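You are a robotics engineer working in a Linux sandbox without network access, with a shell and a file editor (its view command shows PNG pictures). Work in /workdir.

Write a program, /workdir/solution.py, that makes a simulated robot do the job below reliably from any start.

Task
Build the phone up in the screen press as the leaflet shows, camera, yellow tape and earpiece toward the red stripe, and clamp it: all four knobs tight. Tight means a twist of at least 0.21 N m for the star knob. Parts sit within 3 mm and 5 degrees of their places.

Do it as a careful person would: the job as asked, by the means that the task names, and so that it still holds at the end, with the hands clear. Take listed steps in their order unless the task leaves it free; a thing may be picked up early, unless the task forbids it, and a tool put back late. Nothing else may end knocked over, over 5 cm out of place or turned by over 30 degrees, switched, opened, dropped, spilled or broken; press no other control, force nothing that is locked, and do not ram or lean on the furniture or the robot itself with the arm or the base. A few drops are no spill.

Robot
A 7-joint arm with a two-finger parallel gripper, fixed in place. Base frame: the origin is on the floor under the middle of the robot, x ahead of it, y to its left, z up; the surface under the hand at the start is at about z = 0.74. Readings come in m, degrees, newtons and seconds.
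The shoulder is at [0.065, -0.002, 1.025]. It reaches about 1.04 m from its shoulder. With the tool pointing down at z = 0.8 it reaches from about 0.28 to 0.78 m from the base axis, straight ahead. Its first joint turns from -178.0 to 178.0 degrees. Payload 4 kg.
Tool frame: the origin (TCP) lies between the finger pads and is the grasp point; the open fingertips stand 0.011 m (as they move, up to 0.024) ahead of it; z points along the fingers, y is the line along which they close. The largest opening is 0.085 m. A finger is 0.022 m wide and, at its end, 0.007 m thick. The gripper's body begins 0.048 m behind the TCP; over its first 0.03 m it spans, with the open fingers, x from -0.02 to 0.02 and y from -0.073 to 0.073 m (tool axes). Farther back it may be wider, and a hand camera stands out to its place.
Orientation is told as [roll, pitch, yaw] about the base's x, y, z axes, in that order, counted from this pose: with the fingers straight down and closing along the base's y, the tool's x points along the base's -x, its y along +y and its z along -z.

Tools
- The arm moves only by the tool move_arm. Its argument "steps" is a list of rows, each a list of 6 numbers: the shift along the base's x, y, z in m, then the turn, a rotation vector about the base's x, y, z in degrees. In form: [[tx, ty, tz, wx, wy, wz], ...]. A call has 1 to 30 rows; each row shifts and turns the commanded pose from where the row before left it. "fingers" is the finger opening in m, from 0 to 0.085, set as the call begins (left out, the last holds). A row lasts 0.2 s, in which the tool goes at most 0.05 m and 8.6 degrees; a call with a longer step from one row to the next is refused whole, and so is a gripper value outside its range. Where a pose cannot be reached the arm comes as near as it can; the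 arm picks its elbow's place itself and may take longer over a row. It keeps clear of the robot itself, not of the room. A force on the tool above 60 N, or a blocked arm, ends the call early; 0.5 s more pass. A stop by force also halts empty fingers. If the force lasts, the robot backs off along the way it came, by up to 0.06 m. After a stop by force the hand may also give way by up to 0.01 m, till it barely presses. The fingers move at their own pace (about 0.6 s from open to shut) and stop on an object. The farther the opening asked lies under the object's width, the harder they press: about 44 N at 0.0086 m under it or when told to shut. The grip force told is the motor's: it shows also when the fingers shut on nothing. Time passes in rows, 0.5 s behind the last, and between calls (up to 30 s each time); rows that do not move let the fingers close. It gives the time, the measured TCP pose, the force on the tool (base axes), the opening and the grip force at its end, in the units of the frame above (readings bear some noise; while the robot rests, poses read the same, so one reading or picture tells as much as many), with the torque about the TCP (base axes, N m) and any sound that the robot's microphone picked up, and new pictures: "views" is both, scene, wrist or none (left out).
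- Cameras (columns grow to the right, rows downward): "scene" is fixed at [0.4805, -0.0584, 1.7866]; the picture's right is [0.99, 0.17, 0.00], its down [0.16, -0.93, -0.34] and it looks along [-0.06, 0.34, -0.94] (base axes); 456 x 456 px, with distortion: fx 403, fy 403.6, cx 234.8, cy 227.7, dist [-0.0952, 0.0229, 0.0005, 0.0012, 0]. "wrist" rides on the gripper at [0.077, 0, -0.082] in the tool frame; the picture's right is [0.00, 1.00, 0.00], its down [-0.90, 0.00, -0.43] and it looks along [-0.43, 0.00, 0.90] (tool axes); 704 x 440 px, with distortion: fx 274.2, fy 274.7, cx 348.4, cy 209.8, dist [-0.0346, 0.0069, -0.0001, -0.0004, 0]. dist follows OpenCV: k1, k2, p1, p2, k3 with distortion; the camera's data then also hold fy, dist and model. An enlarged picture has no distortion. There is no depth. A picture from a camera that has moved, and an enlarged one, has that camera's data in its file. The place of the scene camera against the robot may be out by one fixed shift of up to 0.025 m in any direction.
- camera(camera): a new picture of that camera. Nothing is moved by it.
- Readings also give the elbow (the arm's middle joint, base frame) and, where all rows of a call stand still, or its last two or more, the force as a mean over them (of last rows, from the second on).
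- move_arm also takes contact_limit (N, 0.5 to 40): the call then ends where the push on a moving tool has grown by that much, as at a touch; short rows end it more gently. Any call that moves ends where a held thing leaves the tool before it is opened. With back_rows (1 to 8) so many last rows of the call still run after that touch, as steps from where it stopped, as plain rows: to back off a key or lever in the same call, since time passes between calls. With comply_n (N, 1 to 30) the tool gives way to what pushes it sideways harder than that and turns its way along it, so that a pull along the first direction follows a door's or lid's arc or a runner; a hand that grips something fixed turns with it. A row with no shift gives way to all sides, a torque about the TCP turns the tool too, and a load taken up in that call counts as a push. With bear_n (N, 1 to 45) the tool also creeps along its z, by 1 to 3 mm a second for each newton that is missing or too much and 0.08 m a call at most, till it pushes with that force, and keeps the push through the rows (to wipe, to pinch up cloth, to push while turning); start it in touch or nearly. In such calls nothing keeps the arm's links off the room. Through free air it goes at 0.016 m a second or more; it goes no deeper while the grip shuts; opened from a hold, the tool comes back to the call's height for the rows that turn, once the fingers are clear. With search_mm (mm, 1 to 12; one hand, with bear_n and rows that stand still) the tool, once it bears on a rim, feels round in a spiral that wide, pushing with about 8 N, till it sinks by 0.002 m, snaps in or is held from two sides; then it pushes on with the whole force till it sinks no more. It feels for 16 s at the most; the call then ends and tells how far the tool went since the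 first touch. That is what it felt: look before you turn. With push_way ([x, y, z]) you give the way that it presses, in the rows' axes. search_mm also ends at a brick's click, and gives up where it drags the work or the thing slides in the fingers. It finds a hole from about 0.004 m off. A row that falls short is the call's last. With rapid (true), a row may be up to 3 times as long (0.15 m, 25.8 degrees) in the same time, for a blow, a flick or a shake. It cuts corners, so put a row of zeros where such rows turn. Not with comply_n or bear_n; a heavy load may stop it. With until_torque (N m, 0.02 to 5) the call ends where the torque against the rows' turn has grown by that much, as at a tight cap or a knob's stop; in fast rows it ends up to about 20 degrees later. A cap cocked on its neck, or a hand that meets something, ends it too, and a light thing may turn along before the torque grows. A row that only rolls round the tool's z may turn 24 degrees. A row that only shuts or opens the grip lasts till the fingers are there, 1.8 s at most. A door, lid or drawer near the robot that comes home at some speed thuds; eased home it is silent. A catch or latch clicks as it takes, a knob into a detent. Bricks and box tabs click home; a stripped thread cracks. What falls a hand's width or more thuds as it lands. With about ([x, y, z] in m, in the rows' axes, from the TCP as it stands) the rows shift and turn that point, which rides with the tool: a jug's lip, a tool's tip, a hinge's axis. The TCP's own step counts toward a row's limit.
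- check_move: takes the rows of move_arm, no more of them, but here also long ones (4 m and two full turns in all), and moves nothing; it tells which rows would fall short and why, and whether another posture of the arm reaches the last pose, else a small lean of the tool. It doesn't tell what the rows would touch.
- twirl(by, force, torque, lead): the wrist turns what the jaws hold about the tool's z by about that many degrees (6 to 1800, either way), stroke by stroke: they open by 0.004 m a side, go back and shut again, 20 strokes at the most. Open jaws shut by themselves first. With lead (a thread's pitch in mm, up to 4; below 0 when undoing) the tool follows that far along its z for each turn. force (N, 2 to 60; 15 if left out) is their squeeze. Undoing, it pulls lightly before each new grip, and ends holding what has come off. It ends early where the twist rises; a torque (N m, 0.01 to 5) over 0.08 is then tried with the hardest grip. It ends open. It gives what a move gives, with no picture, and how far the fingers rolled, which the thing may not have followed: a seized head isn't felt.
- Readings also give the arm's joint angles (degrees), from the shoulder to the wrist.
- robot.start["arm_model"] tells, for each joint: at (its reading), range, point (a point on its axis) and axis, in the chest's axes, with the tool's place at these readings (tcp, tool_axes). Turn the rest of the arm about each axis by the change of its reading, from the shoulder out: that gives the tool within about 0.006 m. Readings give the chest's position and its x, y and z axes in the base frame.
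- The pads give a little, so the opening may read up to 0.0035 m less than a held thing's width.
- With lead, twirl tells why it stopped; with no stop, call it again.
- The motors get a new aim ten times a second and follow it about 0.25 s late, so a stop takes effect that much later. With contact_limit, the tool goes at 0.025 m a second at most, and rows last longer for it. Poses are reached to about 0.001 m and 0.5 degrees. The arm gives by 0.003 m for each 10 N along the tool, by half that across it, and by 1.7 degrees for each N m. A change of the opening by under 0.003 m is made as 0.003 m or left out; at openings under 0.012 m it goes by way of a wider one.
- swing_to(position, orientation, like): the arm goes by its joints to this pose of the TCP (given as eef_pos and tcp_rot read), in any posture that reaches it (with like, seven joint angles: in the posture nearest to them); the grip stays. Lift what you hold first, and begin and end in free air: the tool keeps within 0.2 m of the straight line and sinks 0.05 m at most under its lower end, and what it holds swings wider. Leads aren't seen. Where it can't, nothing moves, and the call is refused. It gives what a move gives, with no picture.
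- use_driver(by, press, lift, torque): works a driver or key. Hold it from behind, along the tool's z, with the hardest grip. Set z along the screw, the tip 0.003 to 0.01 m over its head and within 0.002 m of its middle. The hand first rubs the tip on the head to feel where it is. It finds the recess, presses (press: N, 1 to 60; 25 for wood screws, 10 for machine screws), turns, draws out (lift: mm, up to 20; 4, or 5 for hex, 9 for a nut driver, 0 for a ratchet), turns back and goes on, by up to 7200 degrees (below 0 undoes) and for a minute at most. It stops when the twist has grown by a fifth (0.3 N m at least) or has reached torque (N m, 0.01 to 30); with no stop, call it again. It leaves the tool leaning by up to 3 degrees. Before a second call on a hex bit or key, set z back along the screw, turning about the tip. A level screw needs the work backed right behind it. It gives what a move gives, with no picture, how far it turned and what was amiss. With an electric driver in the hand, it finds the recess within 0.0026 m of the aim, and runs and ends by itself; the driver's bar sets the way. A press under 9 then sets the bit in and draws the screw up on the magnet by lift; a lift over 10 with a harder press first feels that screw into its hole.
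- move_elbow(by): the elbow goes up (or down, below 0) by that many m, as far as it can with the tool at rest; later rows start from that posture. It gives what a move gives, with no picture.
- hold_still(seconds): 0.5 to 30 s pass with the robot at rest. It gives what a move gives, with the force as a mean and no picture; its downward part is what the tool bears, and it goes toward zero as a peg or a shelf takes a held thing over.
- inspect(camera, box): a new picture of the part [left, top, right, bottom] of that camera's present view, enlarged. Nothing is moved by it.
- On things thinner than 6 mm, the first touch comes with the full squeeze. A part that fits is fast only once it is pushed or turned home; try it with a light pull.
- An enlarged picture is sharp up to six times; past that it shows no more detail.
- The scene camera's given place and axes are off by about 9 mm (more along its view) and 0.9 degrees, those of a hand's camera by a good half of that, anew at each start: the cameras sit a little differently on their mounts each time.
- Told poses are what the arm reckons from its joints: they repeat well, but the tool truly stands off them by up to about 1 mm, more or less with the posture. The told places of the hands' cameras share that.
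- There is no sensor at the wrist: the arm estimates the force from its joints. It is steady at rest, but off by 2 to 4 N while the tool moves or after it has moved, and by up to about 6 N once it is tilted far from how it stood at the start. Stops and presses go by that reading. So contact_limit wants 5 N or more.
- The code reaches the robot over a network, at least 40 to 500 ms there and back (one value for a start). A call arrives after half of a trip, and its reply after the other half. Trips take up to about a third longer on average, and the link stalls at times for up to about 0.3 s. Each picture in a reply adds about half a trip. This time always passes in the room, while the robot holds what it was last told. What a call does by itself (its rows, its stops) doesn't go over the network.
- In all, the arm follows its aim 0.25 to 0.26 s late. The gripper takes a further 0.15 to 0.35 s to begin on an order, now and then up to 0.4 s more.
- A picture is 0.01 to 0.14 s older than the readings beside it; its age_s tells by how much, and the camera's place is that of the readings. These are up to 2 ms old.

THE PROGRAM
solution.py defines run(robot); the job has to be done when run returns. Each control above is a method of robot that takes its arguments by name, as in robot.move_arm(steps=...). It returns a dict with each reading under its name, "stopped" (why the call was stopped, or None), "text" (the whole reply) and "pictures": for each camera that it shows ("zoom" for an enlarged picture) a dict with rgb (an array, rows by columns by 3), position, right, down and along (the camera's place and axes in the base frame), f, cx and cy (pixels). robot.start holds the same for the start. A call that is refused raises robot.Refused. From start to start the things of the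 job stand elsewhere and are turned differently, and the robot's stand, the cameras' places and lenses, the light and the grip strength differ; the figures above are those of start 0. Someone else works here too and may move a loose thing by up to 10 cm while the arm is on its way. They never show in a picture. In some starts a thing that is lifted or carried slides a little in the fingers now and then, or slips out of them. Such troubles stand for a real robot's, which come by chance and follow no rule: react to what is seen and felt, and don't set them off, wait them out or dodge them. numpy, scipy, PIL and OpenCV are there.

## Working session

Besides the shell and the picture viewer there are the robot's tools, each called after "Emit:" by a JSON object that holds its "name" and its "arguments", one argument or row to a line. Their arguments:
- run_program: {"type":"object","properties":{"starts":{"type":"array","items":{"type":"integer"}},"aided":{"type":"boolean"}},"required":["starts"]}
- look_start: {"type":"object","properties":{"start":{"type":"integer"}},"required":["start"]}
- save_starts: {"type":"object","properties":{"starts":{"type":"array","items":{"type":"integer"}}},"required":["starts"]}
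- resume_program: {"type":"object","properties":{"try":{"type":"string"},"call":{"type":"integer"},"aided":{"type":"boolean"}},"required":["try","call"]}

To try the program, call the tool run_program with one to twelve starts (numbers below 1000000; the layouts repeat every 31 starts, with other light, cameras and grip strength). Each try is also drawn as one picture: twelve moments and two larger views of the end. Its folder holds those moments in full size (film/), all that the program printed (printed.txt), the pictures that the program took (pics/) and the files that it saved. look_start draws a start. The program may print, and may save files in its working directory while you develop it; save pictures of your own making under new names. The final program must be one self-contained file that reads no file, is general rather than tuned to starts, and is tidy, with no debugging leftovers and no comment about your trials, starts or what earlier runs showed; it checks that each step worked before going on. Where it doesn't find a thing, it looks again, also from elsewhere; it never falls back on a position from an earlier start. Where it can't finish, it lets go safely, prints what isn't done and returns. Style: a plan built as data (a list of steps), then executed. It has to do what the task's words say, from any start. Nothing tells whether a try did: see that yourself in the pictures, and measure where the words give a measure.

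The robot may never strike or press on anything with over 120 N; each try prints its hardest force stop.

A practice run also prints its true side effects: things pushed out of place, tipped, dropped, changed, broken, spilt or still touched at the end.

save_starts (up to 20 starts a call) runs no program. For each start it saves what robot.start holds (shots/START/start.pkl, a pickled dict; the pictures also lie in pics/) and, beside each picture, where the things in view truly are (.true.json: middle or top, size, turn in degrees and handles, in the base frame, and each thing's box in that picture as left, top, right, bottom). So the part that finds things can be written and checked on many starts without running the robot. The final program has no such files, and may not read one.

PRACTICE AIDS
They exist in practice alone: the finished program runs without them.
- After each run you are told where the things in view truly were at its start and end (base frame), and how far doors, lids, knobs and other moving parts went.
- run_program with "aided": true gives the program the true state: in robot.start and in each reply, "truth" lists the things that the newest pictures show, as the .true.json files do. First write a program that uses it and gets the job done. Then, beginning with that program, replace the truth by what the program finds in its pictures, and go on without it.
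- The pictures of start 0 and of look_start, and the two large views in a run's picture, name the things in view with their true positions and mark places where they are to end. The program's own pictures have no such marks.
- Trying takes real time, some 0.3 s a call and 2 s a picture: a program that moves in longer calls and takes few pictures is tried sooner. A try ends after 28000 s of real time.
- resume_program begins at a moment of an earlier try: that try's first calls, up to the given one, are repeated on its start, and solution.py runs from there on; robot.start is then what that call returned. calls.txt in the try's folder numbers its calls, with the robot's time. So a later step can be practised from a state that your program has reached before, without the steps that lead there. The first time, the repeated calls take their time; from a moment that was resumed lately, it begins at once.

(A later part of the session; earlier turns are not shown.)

```bash
cd /workdir; cat src/25_chart.py src/30_models.py src/40_hand.py src/45_recognise.py
```

```text
PAINTS = ('table', 'wood', 'blue', 'yellow', 'red', 'plain', 'white', 'black', 'dim')


def disc(size):
    return cv2.getStructuringElement(cv2.MORPH_ELLIPSE, (int(size) | 1,) * 2)


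@lru_cache(maxsize=8)
def paints(view, blur=0.7):
    """For each pixel, how well it fits each of the PAINTS, from 0 to 1. Dim is darker than all around it."""
    r, g, b = cv2.split(view.smooth(blur) + 6)
    red, blue, light = np.log(r / g), np.log(b / g), np.log(r + g + b)

    def above(value, low, high):
        return np.clip((value - low) / (high - low), 0, 1)

    shares = {'blue': above(blue, 0.1, 0.22) * above(-red, 0.0, 0.15),
              'yellow': above(-blue - 2 * red, 0.2, 0.4) * above(red, -0.15, -0.05) * above(-blue, 0.25, 0.4),
              'red': above(red + 0.5 * blue, 0.25, 0.4)}
    rest = 1 - np.maximum.reduce(list(shares.values()))
    shares['table'] = rest * above(-red, 0.08, 0.18)
    shares['wood'] = rest * above(red - blue, 0.28, 0.42) * above(red, 0.0, 0.1)
    ground = light[np.maximum(shares['table'], shares['wood']) > 0.9]
    light = light - np.median(ground if len(ground) > 100 else light)
    shares['black'] = above(-light, 0.55, 0.9) * rest
    shares['plain'] = np.maximum(rest - shares['table'] - shares['wood'], shares['black'])
    shares['white'] = shares['plain'] * above(light, -0.1, 0.2)
    cell = 2 * MM * view.scale(view.on_level([view.size / 2], TABLE_LEVEL)[0])
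    coarse = cv2.resize(light, None, fx=1 / cell, fy=1 / cell, interpolation=cv2.INTER_AREA)
    around = cv2.morphologyEx(coarse, cv2.MORPH_CLOSE, disc(25))
    shares['dim'] = shares['plain'] * above(cv2.resize(around, light.shape[::-1]) - light, 0.1, 0.3)
    return np.dstack([shares[name] for name in PAINTS])


class Chart:
    """The paints in some views, laid out as seen from above on the level of `middle`."""

    def __init__(self, views, middle, half, cell=2 * MM, screens=()):
        ticks = np.arange(-half, half, cell)
        self.cell, self.points = cell, middle + np.stack(np.meshgrid(ticks, ticks, [0.0]), -1)[:, :, 0]
        total = np.zeros(self.points.shape[:2] + (len(PAINTS),), np.float32)
        weight = np.zeros(self.points.shape[:2], np.float32)
        for view in views:
            pixels, rays = view.project(self.points), unit(self.points - view.eye)
            hidden = view.cover(view.hand, 5).astype(np.float32)
            seen = view.shows(pixels, 2) & (view.sample(hidden, pixels) == 0) & (rays @ view.T[:3, 2] > 0.4)
            for solid, T in screens:
                seen[seen] = ~solid.hides(apply(inv(T), view.eye), apply(inv(T), self.points[seen]), 4 * MM)
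            w = np.float32(seen * rays[..., 2] ** 20)
            shares = paints(view)
            total += np.dstack([view.sample(shares[..., k:k + 4], pixels) for k in (0, 4, 8)]) * w[..., None]
            weight += w
        self.seen = weight > 1e-9
        self.shares = dict(zip(PAINTS, np.moveaxis(total / np.maximum(weight, 1e-9)[..., None], 2, 0)))
        self.shares['ground'] = np.minimum(self.shares['table'] + self.shares['wood'], 1)

    def inside(self, T, half_x, half_y):
        """Which cells lie in a rectangle (mm) about a pose."""
        return (np.abs(apply(inv(T), self.points)[..., :2]) < np.array([half_x, half_y]) * MM).all(-1)

    def find(self, pattern, allowed, step=4):
        """The pose that best fits a pattern of (paint, x0, x1, y0, y1) patches, and its score."""
        rows, columns = np.nonzero(allowed & (self.shares[pattern[0][0]] > 0.3))
        if not len(rows):
            return np.eye(4), 0.0
        pad = int(max(np.abs(patch[1:]).max() for patch in pattern) * 1.5 * MM / self.cell) + 2
        width = allowed.shape[1] + 2 * pad
        cells = (rows + pad) * width + columns + pad
        maps = {patch[0]: np.pad(cv2.GaussianBlur(self.shares[patch[0]], (0, 0), 1), pad).ravel()
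                for patch in pattern}
        spots = [np.stack(np.meshgrid(np.linspace(x0, x1, int(np.clip((x1 - x0) / 6, 1, 5)) + 1),
                                      np.linspace(y0, y1, int(np.clip((y1 - y0) / 6, 1, 5)) + 1)), -1).reshape(-1, 2)
                 for _, x0, x1, y0, y1 in pattern]
        first = spots[0].mean(0)

        def search(cells, yaws):
            best = 0.0, cells[0], 0.0
            for yaw in yaws:
                R, score = turn(Z, yaw)[:2, :2], 1.0
                for patch, points in zip(pattern, spots):
                    offsets = np.int64(np.round((points - first) @ R.T * MM / self.cell)) @ [1, width]
                    score = score * (0.1 + 0.9 * maps[patch[0]].take(cells[:, None] + offsets, mode='clip').mean(1))
                best = max(best, (score.max(), cells[score.argmax()], yaw))
            return best

        _, cell, yaw = search(cells[::1 + len(cells) // 3000], np.arange(-180, 180, step))
        near = np.hypot(cells // width - cell // width, cells % width - cell % width) < 10
        score, cell, yaw = search(cells[near], yaw + np.arange(-2 * step, 2 * step, 0.5))
        T = flat(*self.points[cell // width - pad, cell % width - pad], yaw) @ flat(*-first * MM)
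        return T, score ** (1 / len(pattern))


# ---------------------------------------------------------------- the things, in mm

CORNERS = ((-1, -1), (1, -1), (1, 1), (-1, 1))
HOLES = [(65.5 * a, 32.5 * b) for a, b in CORNERS]
STUDS = [(32.0 * a, 47.0 * b) for a, b in CORNERS]
STUD_TOP, PRESS_HEIGHT, WOOD_HEIGHT, REST_HEIGHT = 47.5, 18.0, 8.0, 16.0

# The press has its origin in the middle of its top, and x toward the red stripe.
PRESS = Shape(
    [block(-95, 95, -66, 66, -PRESS_HEIGHT, 0)]
    + [block(x - 10, x + 10, -12, 12, -PRESS_HEIGHT, -9) for x in (-105, 105)]
    + [cylinder(x, y, 4, 0, STUD_TOP - 1, n=12) for x, y in STUDS],
    [Mark(rect(x - 3.2, x + 3.2, y - 3.2, y + 3.2, 0), 'dark') for x, y in HOLES]
    + [Mark(rect(79, 91, -62, 62, 0.1), 'red'), Mark(rect(-95, 95, -66, 66, 0), 'any')]
    + [Mark(circle(x, y, 3.1, STUD_TOP, 16), 'any') for x, y in STUDS],
    pitch=2 * MM,
    pattern=[('red', 82, 88, -56, 56), ('plain', -88, 72, -58, 58), ('plain', 99, 110, -6, 6),
             ('ground', -88, 88, 74, 80), ('ground', -88, 88, -80, -74), ('ground', 101, 106, 20, 60)])

# The tray, the rack and the leaflet have their origin on the table.
_RIM = [('table', -130, 130, 144, 148), ('table', -130, 130, -148, -144), ('table', 144, 148, -130, 130),
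        ('table', -148, -144, -130, 130), ('wood', -130, 130, 134, 136), ('wood', -130, 130, -136, -134),
        ('wood', 134, 136, -130, 130), ('wood', -136, -134, -130, 130)]
TRAY = Shape([block(-140, 140, -140, 140, 0, WOOD_HEIGHT, 'red')]
             + [block(x - 5, x + 5, y - 23, y + 23, 0, REST_HEIGHT) for x in (18, 106) for y in (-89, 2, 93)]
             + [block(-96, -72, y - 4, y + 4, 0, REST_HEIGHT) for y in (-70, -46, 40, 64)], pitch=5 * MM,
             pattern=[('wood', -30, -20, -5, 5), ('red', 10, 114, 72, 112), ('black', 25, 99, -16, 20)] + _RIM)
RACK = Shape([block(-140, 140, -140, 140, 0, WOOD_HEIGHT, 'red'), block(-126.5, 126.5, -128, -89.5, 0, 20.5)]
             + [block(-125, -39, y - 7, y + 7, 0, REST_HEIGHT) for y in (20, 80)], pitch=5 * MM,
             pattern=[('wood', -5, 5, -5, 5), ('plain', -114, -106, 10, 90), ('plain', -58, -50, 10, 90)] + _RIM)
LEAFLET_LEAN = pose(turn(X, 50))
LEAFLET = Shape([Solid(apply(LEAFLET_LEAN, rect(-212, 212, 0, 340, 1)), rect(-212, 212, 0, 220, 0))],
                [Mark(apply(LEAFLET_LEAN, rect(-210, 210, 0, 335, 1.5)), 'grey', (0, 1, 3))], pitch=6 * MM,
                pattern=[('white', -10, 10, 5, 10), ('white', -200, -100, 5, 10), ('white', 100, 200, 5, 10),
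                         ('ground', -200, -100, -12, -6), ('ground', 100, 200, -12, -6),
                         ('ground', -226, -218, 0, 8), ('ground', 218, 226, 0, 8)])


def _stop_arm(x0, x1, y0, y1):
    return Solid(rect(x0, x1, y0, y1, 0), rect(x0, x1, y0, y1, 12),
                 rect(x0 + 1.5, x1 - 1.5, y0 + 1.5, y1 - 1.5, 13.5), tint='blue')


# A corner stop has its origin at the root of its peg, and its arms along x and y.
STOP = Shape(
    [_stop_arm(-6, 15, -6, 3), _stop_arm(-6, 3, 1.5, 15),
     Solid(rect(-3, 3, -3, 3, 0), rect(-3, 3, -3, 3, -8.3), rect(-1.8, 1.8, -1.8, 1.8, -9.5), tint='blue')],
    pitch=0.8 * MM)

# The other parts have their origin in the middle of their underside.
HOUSING = Shape(
    [block(-60, 60, -27, 27, 0, 2), block(-59, 59, 25.8, 29, 0, 8), block(-59, 59, -29, -25.8, 0, 8),
     block(58.8, 62, -26, 26, 0, 8), block(-62, -58.8, -26, 26, 0, 8),
     block(16.2, 20.4, -26, 26, 0, 6.5), block(-59, -42, -26, 26, 0, 6.9)],
    [Mark(rounded(62, 29, 4, 8), 'any'), Mark(rect(-58.8, 58.8, -25.8, 25.8, 8), 'any'),
     Mark(rect(-30.05, -21.85, -20, 20, 2.2), 'light'), Mark(rect(-4.05, 4.15, -20, 20, 2.2), 'light'),
     Mark(rect(-57.8, -43.7, -23.1, 23.1, 7.1), 'blue')], pitch=2 * MM,
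    pattern=[('blue', -55, -47, -19, 19), ('plain', -38, 55, -20, 20), ('white', -27, -25, -15, 15),
             ('white', -1, 1, -15, 15)])

BOARD = Shape(
    [block(-18.5, 18.5, -25.1, 25.1, 0.2, 1.3, 'blue'), block(-16.5, 6.6, -22.1, 22.1, 1.3, 4.1),
     block(8, 16.8, 11.5, 20.3, 1.3, 4.4), block(9.3, 15.7, -20.2, -3.9, 1.3, 2.6)],
    [Mark(rect(-16.5, 6.6, -22.1, 22.1, 4.1), '-blue'), Mark(rect(8, 16.8, 11.5, 20.3, 4.4), 'any'),
     Mark(rect(9.3, 15.7, -20.2, -3.9, 2.6), 'warm')], pitch=1.2 * MM,
    pattern=[('plain', -13, 3, -18, 18), ('blue', 10, 16, 0, 8), ('ground', 23, 26, -22, 22),
             ('ground', -26, -23, -22, 22), ('ground', -15, 15, 30, 33), ('ground', -15, 15, -33, -30)])

BATTERY = Shape(
    [Solid(rect(-28.2, 28.2, -25, 25, 0.2), rect(-28.2, 28.2, -25, 25, 4.2),
           rect(-27.8, 27.8, -24.6, 24.6, 4.55), tint='any')],
    [Mark(rect(-26.3, 19.1, -23.1, 23.1, 4.6), 'any', (0, 2, 3)),
     Mark(rect(19.1, 27.9, -24.5, 24.5, 4.6), 'yellow')],
    pattern=[('yellow', 22, 25, -20, 20), ('white', -23, 15, -20, 20), ('plain', -23, -20, -20, 20)])

SCREEN = Shape(
    [Solid(rounded(62, 29, 4, 0), rounded(62, 29, 4, 3.2), tint='any')],
    [Mark(rect(-44.3, 44.1, -24.1, 24.1, 3.3), 'dark'), Mark(rect(50.9, 53.1, -7.4, 7.4, 3.3), 'dark'),
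     Mark(rect(-55.3, -49.9, -7.6, 7.6, 3.3), 'dark'), Mark(circle(52.4, 14.4, 1.7, 3.3, 16), 'dark')],
    pitch=2 * MM,
    pattern=[('black', -40, 40, -20, 20), ('white', 48, 59, -25, -12), ('white', 48, 59, 18, 25),
             ('white', -59, -48, -25, -12), ('white', -59, -48, 12, 25)])

PAD = Shape([block(-62, 62, -29, 29, 0, 8.8, 'red')], pitch=2 * MM,
            pattern=[('red', -40, 40, -24, 24), ('red', 50, 58, -25, 25), ('red', -58, -50, -25, 25)])
SQUASHED_PAD = Shape([block(-62, 62, -27.5, 27.5, 0, 8.8, 'red')], pitch=2 * MM)

BAR = Shape(
    [block(-10, 10, -60, 60, 0, 10, 'any')],
    [Mark(rect(-10, 10, -60, 60, 10), 'any')] + [Mark(circle(0, y, 4.8, 10), 'any') for y in (-47, 47)],
    pattern=[('plain', -6, 6, -38, 38), ('plain', -6, 6, 54, 56), ('plain', -6, 6, -56, -54),
             ('ground', 16, 19, -50, 50), ('ground', -19, -16, -50, 50),
             ('ground', -6, 6, 67, 70), ('ground', -6, 6, -70, -67)])

SPACER = Shape(
    [cylinder(0, 0, 9.5, 0, 10, 'yellow')],
    [Mark(circle(0, 0, 4.6, 10), 'any'), Mark(circle(0, 0, 4.6, 0)[::-1], 'any')], pitch=0.8 * MM)


def _star(degrees, z, inset=0.0):
    a = np.radians(degrees)
    radius = 13.2 + 1.47 * np.cos(6 * a) - inset
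    return np.c_[radius * np.cos(a), radius * np.sin(a), np.full(len(a), z)] * MM


def _star_piece(degrees):
    return Solid(_star(degrees, 8.5, 0.5), _star(degrees, 9), _star(degrees, 19.5), _star(degrees, 20, 0.5),
                 tint='dark')


_LOBE = np.array([-25, -12, -6, 0, 6, 12, 25])
KNOB = Shape(
    [_star_piece(np.r_[_LOBE, _LOBE + 180] + k) for k in (0, 60, 120)]
    + [_star_piece(np.r_[25:360:60, 35:360:60]), cylinder(0, 0, 7.4, 0, 8.5, 'yellow', 24)],
    [Mark(circle(0, 0, 7.4, 0)[::-1], 'any'), Mark(_star(np.arange(0, 360, 4), 20, 0.3), 'any')], pitch=0.9 * MM)


# ---------------------------------------------------------------- the hand, and what is in its way

DOWN = np.diag([-1.0, 1.0, -1.0])


def fingertip(opening):
    """How far the fingertips stand ahead of the TCP; they move on an arc as they shut."""
    return np.sqrt(0.0575 ** 2 - (opening / 2 - 0.0057) ** 2) - 0.033


@lru_cache(maxsize=None)
def _hand_solids(opening):
    face, tip = opening / 2, fingertip(opening * MM) / MM
    solids = []
    for side in (-1, 1):
        pad = [(face, tip), (face + 7.5, tip), (face + 7.5, tip - 38), (face, tip - 38)]
        links = [(face, tip - 36), (face + 12, tip - 36), (face + 33, tip - 43), (face + 35, tip - 51),
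                 (72, -68), (72, -92), (min(face, 20), -92)]
        for outline, half in ((pad, 11), (links, 19)):
            solids.append(Solid(np.array([(x, side * y, z) for y, z in outline for x in (-half, half)]) * MM))
    return solids + [block(-20, 20, -40, 40, -92, -48)]


def hand_solids(opening):
    """Finger, links, finger, links and palm, in the tool's frame."""
    return _hand_solids(round(opening / MM * 2) / 2)


WRIST = [Solid(circle(0, 0, 30, -62, 12), circle(0, 0, 44, -80, 12), circle(0, 0, 46, -320, 12)),
         block(40, 104, -26, 26, -118, -68), block(-72, -30, -24, 24, -125, -72),
         block(30, 90, -50, 50, -175, -135)]


def skin(solid, pitch):
    """Points all over a solid's surface."""
    points = []
    for corners in solid.points[ConvexHull(solid.points).simplices]:
        n = int(np.ceil(np.linalg.norm(corners - np.roll(corners, 1, 0), axis=1).max() / pitch))
        shares = np.array([(i, j, n - i - j) for i in range(n + 1) for j in range(n + 1 - i)]) / n
        points.append(shares @ corners)
    points = np.vstack([solid.points] + points)
    keep = np.unique(np.round(points / pitch), axis=0, return_index=True)[1]
    return np.vstack([solid.points, points[keep]])


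@lru_cache(maxsize=None)
def _hand_skin(opening):
    pitches = [3 * MM, 7 * MM, 3 * MM, 7 * MM, 9 * MM]
    return np.vstack([skin(s, p) for s, p in zip(_hand_solids(opening), pitches)]
                     + [skin(s, 14 * MM) for s in WRIST])


def hand_skin(opening):
    return _hand_skin(round(opening / MM))


@lru_cache(maxsize=None)
def part_skin(shape):
    return np.vstack([skin(solid, 3 * MM) for solid in shape.solids])


@dataclass
class Box:
    """An obstacle: a box about a pose, its upright edges rounded by `radius`."""
    T: np.ndarray
    half: np.ndarray
    radius: float = 0.0

    def distance(self, points):
        over = np.abs((points - self.T[:3, 3]) @ self.T[:3, :3]) - self.half
        a, b = over[:, 0] + self.radius, over[:, 1] + self.radius
        side = np.hypot(np.maximum(a, 0), np.maximum(b, 0)) + np.minimum(np.maximum(a, b), 0) - self.radius
        up = over[:, 2]
        return np.hypot(np.maximum(side, 0), np.maximum(up, 0)) + np.minimum(np.maximum(side, up), 0)


def boxes(solids, T):
    """Obstacles for solids at a pose."""
    result = []
    for solid in solids:
        low, high = solid.points.min(0), solid.points.max(0)
        half = (high - low) / 2
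        widest = np.linalg.norm(solid.points[:, :2] - (low + high)[:2] / 2, axis=1).max()
        radius = half[:2].min() if widest < 1.05 * half[:2].max() and half[:2].min() > 0.8 * widest else 0.0
        result.append(Box(T @ pose(p=(low + high) / 2), half, radius))
    return result


def clearance(points, obstacles, enough=0.02):
    """The least distance from the points to the obstacles, up to `enough`."""
    low, high, least = points.min(0), points.max(0), enough
    for box in obstacles:
        span = np.abs(box.T[:3, :3]) @ box.half + max(least, 0)
        a, b = box.T[:3, 3] - span, box.T[:3, 3] + span
        if (a < high).all() and (b > low).all():
            near = points[points[:, 2] < b[2]]
            least = min(least, box.distance(near).min())
    return least


# ---------------------------------------------------------------- how a small part lies

SMALL_PAINTS = {STOP: ('blue',), KNOB: ('plain', 'yellow'), SPACER: ('yellow',)}
SPINS = {STOP: np.arange(0, 360, 12), KNOB: np.arange(0, 60, 10), SPACER: [0]}

# The ways in which a part rests on a level top: which of its directions is up, and how
# many times, as a rule, it must be set down anew before it can be built in.
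RESTS = {
    STOP: [((0, 0, 1), 0), ((-0.48, -0.48, 0.735), 0.5), ((-0.58, 0, 0.815), 0.1), ((0, -0.58, 0.815), 0.1),
           ((1, 0, 0), 1), ((0, 1, 0), 1), ((-1, -1, 0), 1), ((0, 0, -1), 2)],
    KNOB: [((0, 0, 1), 0), ((0, 0, -1), 2), ((0.77, 0, 0.64), 1), ((0.68, 0.39, 0.62), 1),
           ((1, 0, 0), 1), ((0.87, 0.5, 0), 1)],
    SPACER: [((0, 0, 1), 0), ((0, 0, -1), 0), ((1, 0, 0), 1)]}
CENTRES = {STOP: (2.1, 2.1, 5.8), KNOB: (0, 0, 12), SPACER: (0, 0, 5)}


def directions(count):
    """Evenly spread directions."""
    k = np.arange(count) + 0.5
    z, a = 1 - 2 * k / count, k * np.pi * (3 - np.sqrt(5))
    return np.vstack([Z, -Z, np.c_[np.sqrt(1 - z * z) * np.cos(a), np.sqrt(1 - z * z) * np.sin(a), z]])


@lru_cache(maxsize=None)
def attitudes(shape):
    """Evenly spread attitudes of a shape."""
    spins = np.array([turn(Z, spin) for spin in SPINS[shape]])
    return np.vstack([aligning(Z, axis) @ spins for axis in directions(300)])


@lru_cache(maxsize=None)
def set_downs(shape):
    """Directions to have up as a part is let go: each with the set-downs still needed and how far it tumbles."""
    first = ups = directions(1000)
    corners = shape.points - np.array(CENTRES[shape]) * MM
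    for _ in range(300):
        feet = corners[(ups @ corners.T).argmin(1)]
        ups = unit(ups + 0.01 * unit(feet - (feet * ups).sum(1)[:, None] * ups))
    counts = np.array([rest_of(shape, pose(aligning(up, Z)))[1] for up in ups])
    return [(a, counts[first @ a > np.cos(np.radians(14))].max(), angle(a, b))
            for k, (a, b) in enumerate(zip(first, ups)) if k < 2 or k % 2]


def patch(shape, view, near, others):
    """The mask of the part's paint about a place in a picture, or None."""
    shares = paints(view, 1.5)
    mask = sum(shares[..., PAINTS.index(paint)] for paint in SMALL_PAINTS[shape]) > 0.5
    scale = view.scale(near)
    if shape is KNOB:
        mask &= shares[..., PAINTS.index('table')] < 0.9
        grey = view.cover([(solid, T) for solid, T in others if solid.tint != 'red' and T[2, 3] > TABLE_LEVEL + 0.005])
        mask &= ~grey | (shares[..., PAINTS.index('dim')] + shares[..., PAINTS.index('yellow')] > 0.5)
        mask &= ~view.cover([(solid, T) for solid, T in others if solid.tint in ('dark', 'yellow')])
    mask &= ~view.cover(view.hand)
    mask = cv2.morphologyEx(np.uint8(mask), cv2.MORPH_CLOSE, disc(2.5 * MM * scale))
    mask = cv2.morphologyEx(mask, cv2.MORPH_OPEN, disc((6 if shape is KNOB else 2.5) * MM * scale))
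    _, labels, stats, middles = cv2.connectedComponentsWithStats(mask)
    areas = stats[:, 4] / (scale * MM) ** 2
    off = np.linalg.norm(middles - view.project(near), axis=1) / scale
    fitting = [k for k in range(1, len(areas)) if areas[k] > 70 and off[k] < 0.022]
    return labels == min(fitting, key=lambda k: off[k]) if fitting else None


def outline_fit(shape, views, masks, near, turns):
    """For each attitude, the pose whose outlines come closest to the masks; the closest first."""
    normals, limits = [], []
    for view, mask in zip(views, masks):
        rays = view.rays(cv2.convexHull(cv2.findNonZero(np.uint8(mask))))
        sight = unit(rays.mean(0))
        side = aligning(Z, sight) @ circle(0, 0, 1 / MM, 0, 20).T
        slopes = ((rays / (rays @ sight)[:, None]) @ side).max(0)
        normals.append(unit(side.T - slopes[:, None] * sight))
        limits.append(normals[-1] @ (view.eye - near))
    normals, limits = np.vstack(normals), np.concatenate(limits)
    corners = np.float32(shape.points[ConvexHull(shape.points).vertices] - shape.middle)
    gaps = limits - np.vstack([(np.float32(normals @ some) @ corners.T).max(2)
                               for some in np.array_split(turns, 1 + len(turns) // 300)])
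    places = gaps @ normals @ np.linalg.inv(normals.T @ normals + 0.02 * np.eye(3))
    misfit = np.abs(gaps - places @ normals.T).mean(1)
    return [pose(turns[k], near + places[k] - turns[k] @ shape.middle) for k in np.argsort(misfit)[:400]]


def unlike(shape, poses, count, degrees):
    """The first few poses that differ from each other."""
    chosen = []
    for T in poses:
        gaps = (angle(T[:3, 2], other[:3, 2]) if shape is SPACER else apart(T, other)[1] for other in chosen)
        if len(chosen) < count and min(gaps, default=180) > degrees:
            chosen.append(T)
    return chosen


def lowest(shape, T):
    points = apply(T, shape.points)
    return points[points[:, 2].argmin()]


def rest_of(shape, T):
    """The pose nearest to T in which the part would rest, and its count of set-downs."""
    ups = [(unit(up), count) for up, count in RESTS[shape]]
    if shape is not STOP:
        ups[2:] = [(unit(np.r_[T[2, :2], 0]), 1)]
    up, count = max(ups, key=lambda rest: rest[0] @ T[2, :3])
    R, middle = aligning(T[:3, :3] @ up, Z) @ T[:3, :3], apply(T, shape.middle)
    return pose(R, middle - R @ shape.middle), count


def canonical(shape, T):
    """A spacer looks the same either way up and at any spin: give it its z up and its y level."""
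    if shape is not SPACER:
        return T
    R = turn(Z, heading(T[:3, 2] * np.sign(T[2, 2]))) @ turn(Y, min(angle(T[:3, 2], Z), angle(T[:3, 2], -Z)))
    return pose(R, apply(T, shape.middle) - R @ shape.middle)


def likeness(shape, T, views, masks):
    """How well a pose explains the masks and the paints in them, from 0 to 1."""
    shares = []
    for view, mask in zip(views, masks):
        cover = view.cover(placed(shape, T))
        shares.append((cover & mask).sum() / (cover | mask).sum())
        if shape is KNOB:
            star, hub = view.cover(placed(shape, T)[:-1]), view.cover(placed(shape, T)[-1:])
            hub &= True if T[:3, 2] @ (view.eye - apply(T, [0, 0, 8.5 * MM])) < 0 else ~star
            brass = mask & (paints(view, 1.5)[..., PAINTS.index('yellow')] > 0.5)
            shares[-1] -= 0.5 * (brass ^ hub).sum() / cover.sum()
    return np.mean(shares)


def recognise(shape, views, near, ground, others):
    """The best fit of a small part to enlarged pictures, and its lead over the other ways to lie."""
    seen = [(view, patch(shape, view, near, others)) for view in views]
    seen = [(view, mask) for view, mask in seen if mask is not None]
    if len(seen) < 2:
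        return Fit(np.eye(4), 0.0), 0.0
    views, masks = zip(*seen)

    def worth(result):
        foot = lowest(shape, result.T)
        afloat = max(abs(foot[2] - ground(foot)) / MM - 2, 0)
        afloat += 1.5 * (ground(foot) > ground(apply(result.T, shape.middle)))
        return (result.score + likeness(shape, result.T, views, masks)) / 2 - min(0.04 * afloat, 0.2)

    resting, thorough = [], len(views) > 2
    for up, _ in RESTS[shape]:
        turns = np.array([turn(Z, yaw) @ aligning(unit(up), Z) for yaw in range(0, 360, 3)])
        if shape is not STOP and abs(up[2]) == 1:
            turns = turns[:20 if shape is KNOB else 1]
        guesses = unlike(shape, outline_fit(shape, views, masks, near, turns), 10 if shape is KNOB else 2, 7)
        guesses += [pose(R, near - R @ shape.middle) for R in turns[::4] if thorough]
        for T, level in product(guesses, {ground(near + 8 * MM * way) for way in (X, -X, Y, -Y)}):
            T = shifted(T, Z * (level - lowest(shape, T)[2]))
            resting.append(slide(shape, T, views, 18 if thorough else 7, others))
    resting = sorted(resting, key=lambda result: -result.score)[:30]
    resting.sort(key=lambda result: -result.score - 0.5 * likeness(shape, result.T, views, masks))
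    starts = [result.T for result in resting[:8 if thorough else 4]]
    starts += [fit(shape, T, views, (4, 2), belief(T, (6, 6, 6), (40, 40, 40)), others, 0.1).T
               for T in unlike(shape, outline_fit(shape, views, masks, near, attitudes(shape)), 4, 28)]
    fine = [fit(shape, T, views, (1.5, 1, 0.7, 0.4), belief(T, (4, 4, 4), (15, 15, 15)), others, 0.4) for T in starts]
    best, *rest = sorted((Fit(result.T, worth(result)) for result in fine), key=lambda f: -f.score)
    rivals = [other.score for other in rest if 30 < angle(other.T[:3, 2], best.T[:3, 2]) < (150 if shape is SPACER else 181)]
    return best, best.score - max(rivals, default=0)
```

```bash
cd /workdir; cat src/50_arm.py src/55_grips.py src/58_plan.py
```

```text
# ---------------------------------------------------------------- the arm

class Chain:
    """The arm's kinematics, from the model that the robot gives."""

    def __init__(self, start):
        model = start['arm_model']
        chest = pose(Rotation.from_matrix(np.transpose(start['chest axes'])).as_matrix(), start['chest position'])
        self.at, self.range = np.array(model['at']), np.array(model['range'])
        self.points = apply(chest, model['point'])
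        self.axes = unit(np.array(model['axis']) @ chest[:3, :3].T)
        self.tool = chest @ pose(Rotation.from_matrix(np.transpose(model['tool_axes'])).as_matrix(), model['tcp'])
        self.shoulder = np.r_[self.points[0, :2], self.points[1, 2]]
        joints = [self.points[1], self.points[3], self.points[5], self.tool[:3, 3]]
        self.upper, self.fore, self.hand = np.linalg.norm(np.diff(joints, axis=0), axis=1)

    def forward(self, joints):
        T = np.eye(4)
        for point, axis, change in zip(self.points, self.axes, joints - self.at):
            R = turn(axis, change)
            T = T @ pose(R, point - R @ point)
        return T @ self.tool

    @staticmethod
    def way(a, b, step):
        """The joint angles between two postures."""
        return np.linspace(a, b, int(np.abs(b - a).max() / step) + 3)[1:-1]

    def posture(self, T, spare=0):
        """Joint angles for a tool pose with the elbow up, or None. `spare` keeps farther from the arm's limits."""
        wrist = T[:3, 3] - self.hand * T[:3, 2] - self.shoulder
        span, out = np.linalg.norm(wrist), np.hypot(*wrist[:2])
        if span > self.upper + self.fore - (3 + 4 * spare) * MM or out < 0.165 + 5 * MM * spare:
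            return None
        elbow = np.arccos((span ** 2 - self.upper ** 2 - self.fore ** 2) / (2 * self.upper * self.fore))
        lift = np.arctan2(out, wrist[2]) - np.arctan2(self.fore * np.sin(elbow), self.upper + self.fore * np.cos(elbow))
        base, lift, elbow = heading(wrist), np.degrees(lift), np.degrees(elbow)
        R = (turn(Z, base) @ turn(Y, lift + elbow)).T @ T[:3, :3] @ turn(Z, 180)
        bend = angle(R[:, 2], Z)
        joints = np.array([base, lift, 0, elbow, -heading(R[:, 2]), bend, -heading([-R[2, 0], R[2, 1]])])
        margin = np.array([3, 3, 3, 3, 38, 2, 5]) + 2.5 * spare
        inside = (joints > self.range[:, 0] + margin) & (joints < self.range[:, 1] - margin)
        return joints if inside.all() and bend > 12 + 2 * spare else None


def tool_pose(reading):
    return pose(Rotation.from_euler('xyz', reading['tcp_rot'], degrees=True).as_matrix() @ DOWN, reading['eef_pos'])


def rows_between(A, B, step=0.04, spin=8.0):
    d = difference(B, A)
    row = np.r_[d[:3], np.degrees(d[3:])]
    n = int(max(1, np.ceil(np.linalg.norm(row[:3]) / step), np.ceil(np.linalg.norm(row[3:]) / spin)))
    return [(row / n).tolist()] * n


REST = [0.0] * 6


class Arm:
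    """Moves and pictures. `T` is the tool's measured pose and `aim` the commanded one."""

    def __init__(self, robot):
        self.robot, self.chain = robot, Chain(robot.start)
        self.offset, self.mount, self.pairs = np.zeros(6), np.eye(4), []
        self.note(robot.start)
        self.aim = self.T
        self.lens = View(robot.start['pictures']['wrist'])
        self.camera = inv(self.T) @ self.lens.told

    def note(self, reading, still=False):
        self.reading, self.still = reading, still
        self.T = nudged(tool_pose(reading), self.offset)
        self.joints = np.array(reading['joint angles'])
        self.opening = reading['opening']
        self.force = np.array(reading['wrist_force'])
        if 'left the tool' in str(reading.get('stopped')):
            self.aim = self.T
            raise Slip('the part slipped out of the fingers')
        return reading

    def rows(self, rows, **options):
        """Run rows; tells whether they ran to their end."""
        for first in range(0, len(rows), 30):
            some = rows[first:first + 30]
            self.note(self.robot.move_arm(steps=some, **options))
            for row in some:
                self.aim = nudged(self.aim, np.r_[row[:3], np.radians(row[3:])])
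            shift, spin = apart(self.aim, self.T)
            if self.reading['stopped'] or 'bear_n' in options or shift > 8 * MM or spin > 3:
                self.aim = self.T
                return False
        return True

    def line(self, T, step=0.04, **options):
        return self.rows(rows_between(self.aim, T, step) + [REST], **options)

    def shift(self, by, step=0.04, **options):
        return self.line(shifted(self.aim, by), step, **options)

    def fingers(self, opening):
        self.rows([REST] * 2, fingers=float(np.clip(opening, 0, 0.085)))
        for _ in range(4):
            before = self.opening
            self.rows([REST])
            if abs(self.opening - before) < 0.15 * MM:
                break

    def swing(self, T, joints):
        """Go to a pose by the joints, or else by rows along the same way; tells whether it got there."""
        asked = nudged(T, -self.offset)
        orientation = Rotation.from_matrix(asked[:3, :3] @ DOWN).as_euler('xyz', degrees=True)
        try:
            self.note(self.robot.swing_to(position=asked[:3, 3].tolist(), orientation=orientation.tolist(),
                                          like=joints.tolist()))
        except self.robot.Refused:
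            way = [self.aim] + [self.chain.forward(q) for q in self.chain.way(self.joints, joints, 6)] + [T]
            return self.rows(sum(map(rows_between, way, way[1:]), []) + [REST])
        arrived = not self.reading['stopped'] and apart(T, self.T)[0] < 8 * MM
        self.aim = T if arrived else self.T
        return arrived

    def misses(self, T):
        """How far, as seen from above, the fingertips stand off their place at a tool pose."""
        tips = np.array([[-0.02, 0, 0.02], [0.02, 0, 0.02]])
        return max(map(gap, apply(T, tips), apply(self.T, tips)))

    def settle(self, T, within):
        """Come close to a pose. The joints stick, so each try comes in anew by the same short run."""
        sideways = unit(np.cross(Z, T[:3, 3] - self.chain.shoulder))
        aim = T
        for count in range(10):
            away = nudged(aim, np.r_[3 * MM * (sideways + Z), -T[:3, 2] * np.radians(1.2)])
            if not self.rows(rows_between(self.aim, away) + [REST] + rows_between(away, aim) + [REST] * 4):
                return
            self.still, off = True, difference(T, self.T)
            if self.misses(T) < within * (1 + count / 10) and abs(off[2]) < 0.7 * MM:
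                return
            aim = nudged(aim, 0.7 * off * [1, 1, 1, 0, 0, 1])

    def view(self, picture):
        """A picture from the hand. Its camera's place also tells where the tool stands."""
        view = View(picture, self.mount)
        self.pairs.append((tool_pose(self.reading), view.told))
        self.T = view.told @ inv(self.camera)
        view.hand = [(solid, self.T) for solid in hand_solids(self.opening)]
        return view

    def reconcile(self):
        """Find the fixed offset between the tool's readings and the places told for its camera."""
        def errors(d):
            gaps = [difference(nudged(T, d[:6]) @ nudged(self.camera, d[6:]), told) for T, told in self.pairs]
            return np.r_[np.ravel(np.array(gaps) * [1, 1, 1, 0.17, 0.17, 0.17]) / (0.15 * MM),
                         d[:3] / (np.array([1, 1, 0.1]) * MM), d[3:6] / np.radians(0.1)]

        d = least_squares(errors, np.zeros(12), x_scale=MM).x
        self.aim, self.T = (nudged(T, d[:6] - self.offset) for T in (self.aim, self.T))
        self.offset, self.camera = d[:6], nudged(self.camera, d[6:])

    def rest(self):
        """Wait till the arm has crept to its aim."""
        if not self.still:
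            self.note(self.robot.hold_still(seconds=0.6), True)

    def picture(self):
        self.rest()
        return self.view(self.robot.camera(camera='wrist')['pictures']['wrist'])

    def zoom(self, points, border=0.006):
        """An enlarged picture from the hand that shows the points."""
        self.rest()
        self.lens.T = self.T @ self.camera @ self.mount
        pixels = self.lens.project(points)
        extra = border * self.lens.scale(np.mean(points, 0))
        low, high = pixels.min(0) - extra, pixels.max(0) + extra
        size = self.lens.size
        half = size / 2 * np.clip(((high - low) / size).max(), 1 / 6, 0.99)
        middle = np.clip((low + high) / 2, half, size - half)
        box = np.round(np.r_[middle - half, middle + half]).astype(int).tolist()
        return self.view(self.robot.inspect(camera='wrist', box=box)['pictures']['zoom'])

    def looking(self, target, distance, R):
        """The tool pose, turned as R, that has the target at this distance in the picture's middle."""
        camera = self.camera @ self.mount
        return pose(R, target - R @ (distance * camera[:3, 2] + camera[:3, 3]))


# ---------------------------------------------------------------- how the parts can be held

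@dataclass
class Grips:
    """Poses of the tool in a part's frame, the part's width at each and how weak a hold that is."""
    poses: np.ndarray
    widths: np.ndarray
    weakness: np.ndarray

    def __add__(self, other):
        return Grips(*(np.concatenate(pair) for pair in zip(vars(self).values(), vars(other).values())))

    def __getitem__(self, some):
        return Grips(self.poses[some], self.widths[some], self.weakness[some])

    def leans(self, up):
        """How far the tool leans with this direction of the part up."""
        return np.degrees(np.arccos(np.clip(-self.poses[:, :3, 2] @ up, -1, 1)))

    def lowest(self, up, play):
        """The level of the fingertips' lowest corner along this direction, shut or opened by `play`."""
        x, y, z, origin = np.abs(self.poses[:, :3, 0] @ up), np.abs(self.poses[:, :3, 1] @ up), \
            self.poses[:, :3, 2] @ up, self.poses[:, :3, 3] @ up
        return np.minimum(*(origin + z * fingertip(opening) - x * 11 * MM - y * (opening / 2 + 7.5 * MM)
                            for opening in (self.widths, self.widths + play)))


def grips_at(axis, way, points, width, weakness):
    """The grips that close along `axis`, point along `way` and have the fingertips at the points (mm)."""
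    poses = [pose(R, point * MM - way * fingertip(width * MM))
             for R in (np.column_stack([np.cross(y, way), y, way]) for y in (axis, -axis)) for point in points]
    return Grips(np.array(poses).reshape(-1, 4, 4), np.full(len(poses), width * MM), np.tile(weakness, 2))


def slanted_grips(axis, width, corner, across, along, weakness=0.0):
    """Grips from all sides on a patch (mm) that both pads can press."""
    spots = np.array(corner) + [a * np.array(across) + b * np.array(along)
                                for a, b in product(np.linspace(0, 1, 7), np.linspace(0, 1, 13))]
    axis, middle, grips = unit(axis), spots.mean(0), []
    depth, aside = np.array(list(product(np.arange(-1, 10), (0, -3, 3, -6, 6)))).T[:, :, None]
    for way in (turn(axis, spin) @ (-Z if abs(axis[2]) < 0.5 else X) for spin in range(0, 360, 5)):
        side = np.cross(axis, way)
        share = (((spots - middle) @ way < depth - 1) & (np.abs((spots - middle) @ side - aside) < 10.5)).mean(1)
        cost = weakness + 6 * (1 - share) ** 2 + np.abs(aside[:, 0]) / 8 + np.abs(depth[:, 0] - 7) / 10
        grips.append(grips_at(axis, way, (middle + depth * way + aside * side)[share > 0.3], width, cost[share > 0.3]))
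    return sum(grips[1:], grips[0])


def edge_grips(axis, width, length, top, deepest=-6.5, middle=0.0, weakness=0.0):
    """Grips from above on two edges (mm) of a flat part. The deeper, the farther it can slide and still be held."""
    spots = [(aside, tips) for aside in (0, 6, -6, 14, -14, 26, -26, 40, -40) for tips in np.arange(top - 1.5, deepest - 0.1, -0.5)
             if abs(aside) < length / 2 - 6]
    points = np.array([(middle + aside) * np.abs(np.cross(axis, Z)) + tips * Z for aside, tips in spots])
    cost = np.array([weakness + abs(aside) / 10 + abs(top - tips - 11.5) / 2 for aside, tips in spots])
    some = [grips_at(axis, turn(axis, lean) @ -Z, points, width, cost + abs(lean) / 5) for lean in (0, -15, 15)]
    return sum(some[1:], some[0])


@lru_cache(maxsize=None)
def grips_of(shape):
    if shape is STOP:
        return (slanted_grips(Y, 21, (-6, 4.5, 0), (9, 0, 0), (0, 0, 12))
                + slanted_grips(X, 21, (4.5, -6, 0), (0, 9, 0), (0, 0, 12))
                + slanted_grips((1, -1, 0), 29.7, (4.5, 4.5, 0), (0, 0, 0), (0, 0, 12), 0.5)
                + slanted_grips(Z, 23, (-1.8, -1.8, 2), (3.6, 0, 0), (0, 3.6, 0), 6))
    if shape is SPACER:
        return sum((slanted_grips(turn(Z, spin) @ X, 19, (0, 0, 0), (0, 0, 0), (0, 0, 10))
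                    for spin in range(0, 180, 15)), slanted_grips(Z, 10, (-6, -6, 5), (12, 0, 0), (0, 12, 0), 1))
    if shape is KNOB:
        some = [slanted_grips(turn(Z, spin) @ X, 28.5, (0, 0, 9), (0, 0, 0), (0, 0, 10.5)) for spin in range(0, 180, 30)]
        return sum(some[1:], some[0])
    if shape is BOARD:
        return (edge_grips(X, 36.8, 50, 1.2) + edge_grips(Y, 50, 36.8, 1.2, weakness=0.5)
                + edge_grips(Y, 44, 23, 3.9, 1.7, -5))
    if shape is BATTERY:
        return edge_grips(X, 56.4, 50, 4.5) + edge_grips(Y, 50, 56.4, 4.5, weakness=0.5)
    half_x, half_y, top = shape.points.max(0) / MM
    return edge_grips(X, 2 * half_x, 2 * half_y, top) if shape is BAR else edge_grips(Y, 2 * half_y, 2 * half_x, top)


# ---------------------------------------------------------------- the job

ANY_YAW, LEAD = tuple(range(0, 360, 30)), 1.25


@dataclass(eq=False)
class Surveying:
    """The press, the other fixtures and the parts are found."""
    name: str
    tries: int


@dataclass(eq=False)
class Fitting:
    """A step of the leaflet: parts of one shape, and their seats on the press.

    `entry`: how high (mm) over its seat a part first meets anything.
    `margin`: how far (mm) beside its seat it still finds its way in.
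    `thread`: how much (mm) of that way it is screwed.
    `push`: the force (N) that takes it down.
    `yaws`: the turns about z that leave it the same.
    `lean`: how far the hand may lean while it sets the part in.
    `guide`: the thing whose edges show where the seat is.
    """
    name: str
    shape: Shape
    seats: list
    entry: float
    margin: float = 1.4
    thread: float = 0.0
    push: float = 6.0
    yaws: tuple = (0,)
    lean: float = 16.0
    guide: Shape = PRESS

    def nearest(self, goal, T):
        """A seat, turned like pose T if the part is round."""
        return goal @ flat(0, 0, 0, heading((inv(goal) @ T)[:3, 0]) if self.yaws is ANY_YAW else 0)


@dataclass(eq=False)
class Clamping:
    """The knobs are turned crosswise, by `turn` degrees a round, till all hold against the round's torque (N m).

    The later rounds ask for less, since the pads of a weak hand slip on a knob that is well tight.
    """
    name: str
    knobs: Fitting
    turn: float
    torques: tuple


def seat(x, y, z, yaw=0):
    return flat(x * MM, y * MM, z * MM, yaw)


KNOBS = Fitting('star knobs', KNOB, [seat(x, y, 40.1) for x, y in STUDS], 7.4, thread=6.4, push=4, yaws=ANY_YAW, lean=1)
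PLAN = [
    Surveying('survey', tries=3),
    Fitting('corner stops', STOP, [seat(x, y, 0, 90 * k) for k, (x, y) in enumerate(HOLES)], 9.5, push=10, lean=23),
    Fitting('housing', HOUSING, [seat(0, 0, 0)], 13.5),
    Fitting('logic board', BOARD, [seat(39.6, 0, 2.2)], 5.8, margin=0.8, guide=HOUSING),
    Fitting('battery', BATTERY, [seat(-12.95, 0, 2.2)], 5.8, margin=0.8, guide=HOUSING),
    Fitting('screen', SCREEN, [seat(0, 0, 8)], 5.5),
    Fitting('pressure pad', PAD, [seat(0, 0, 11.3)], 2.2, yaws=(0, 180)),
    Fitting('clamp bars', BAR, [seat(x, 0, 20.1) for x in (-32, 32)], 27.4, yaws=(0, 180)),
    Fitting('spacers', SPACER, [seat(x, y, 30.1) for x, y in STUDS], 17.4, yaws=ANY_YAW, lean=23),
    KNOBS,
    Clamping('clamp', KNOBS, turn=140, torques=(0.4,) * 2 + (0.31,) * 3 + (0.26,) * 7)]
```

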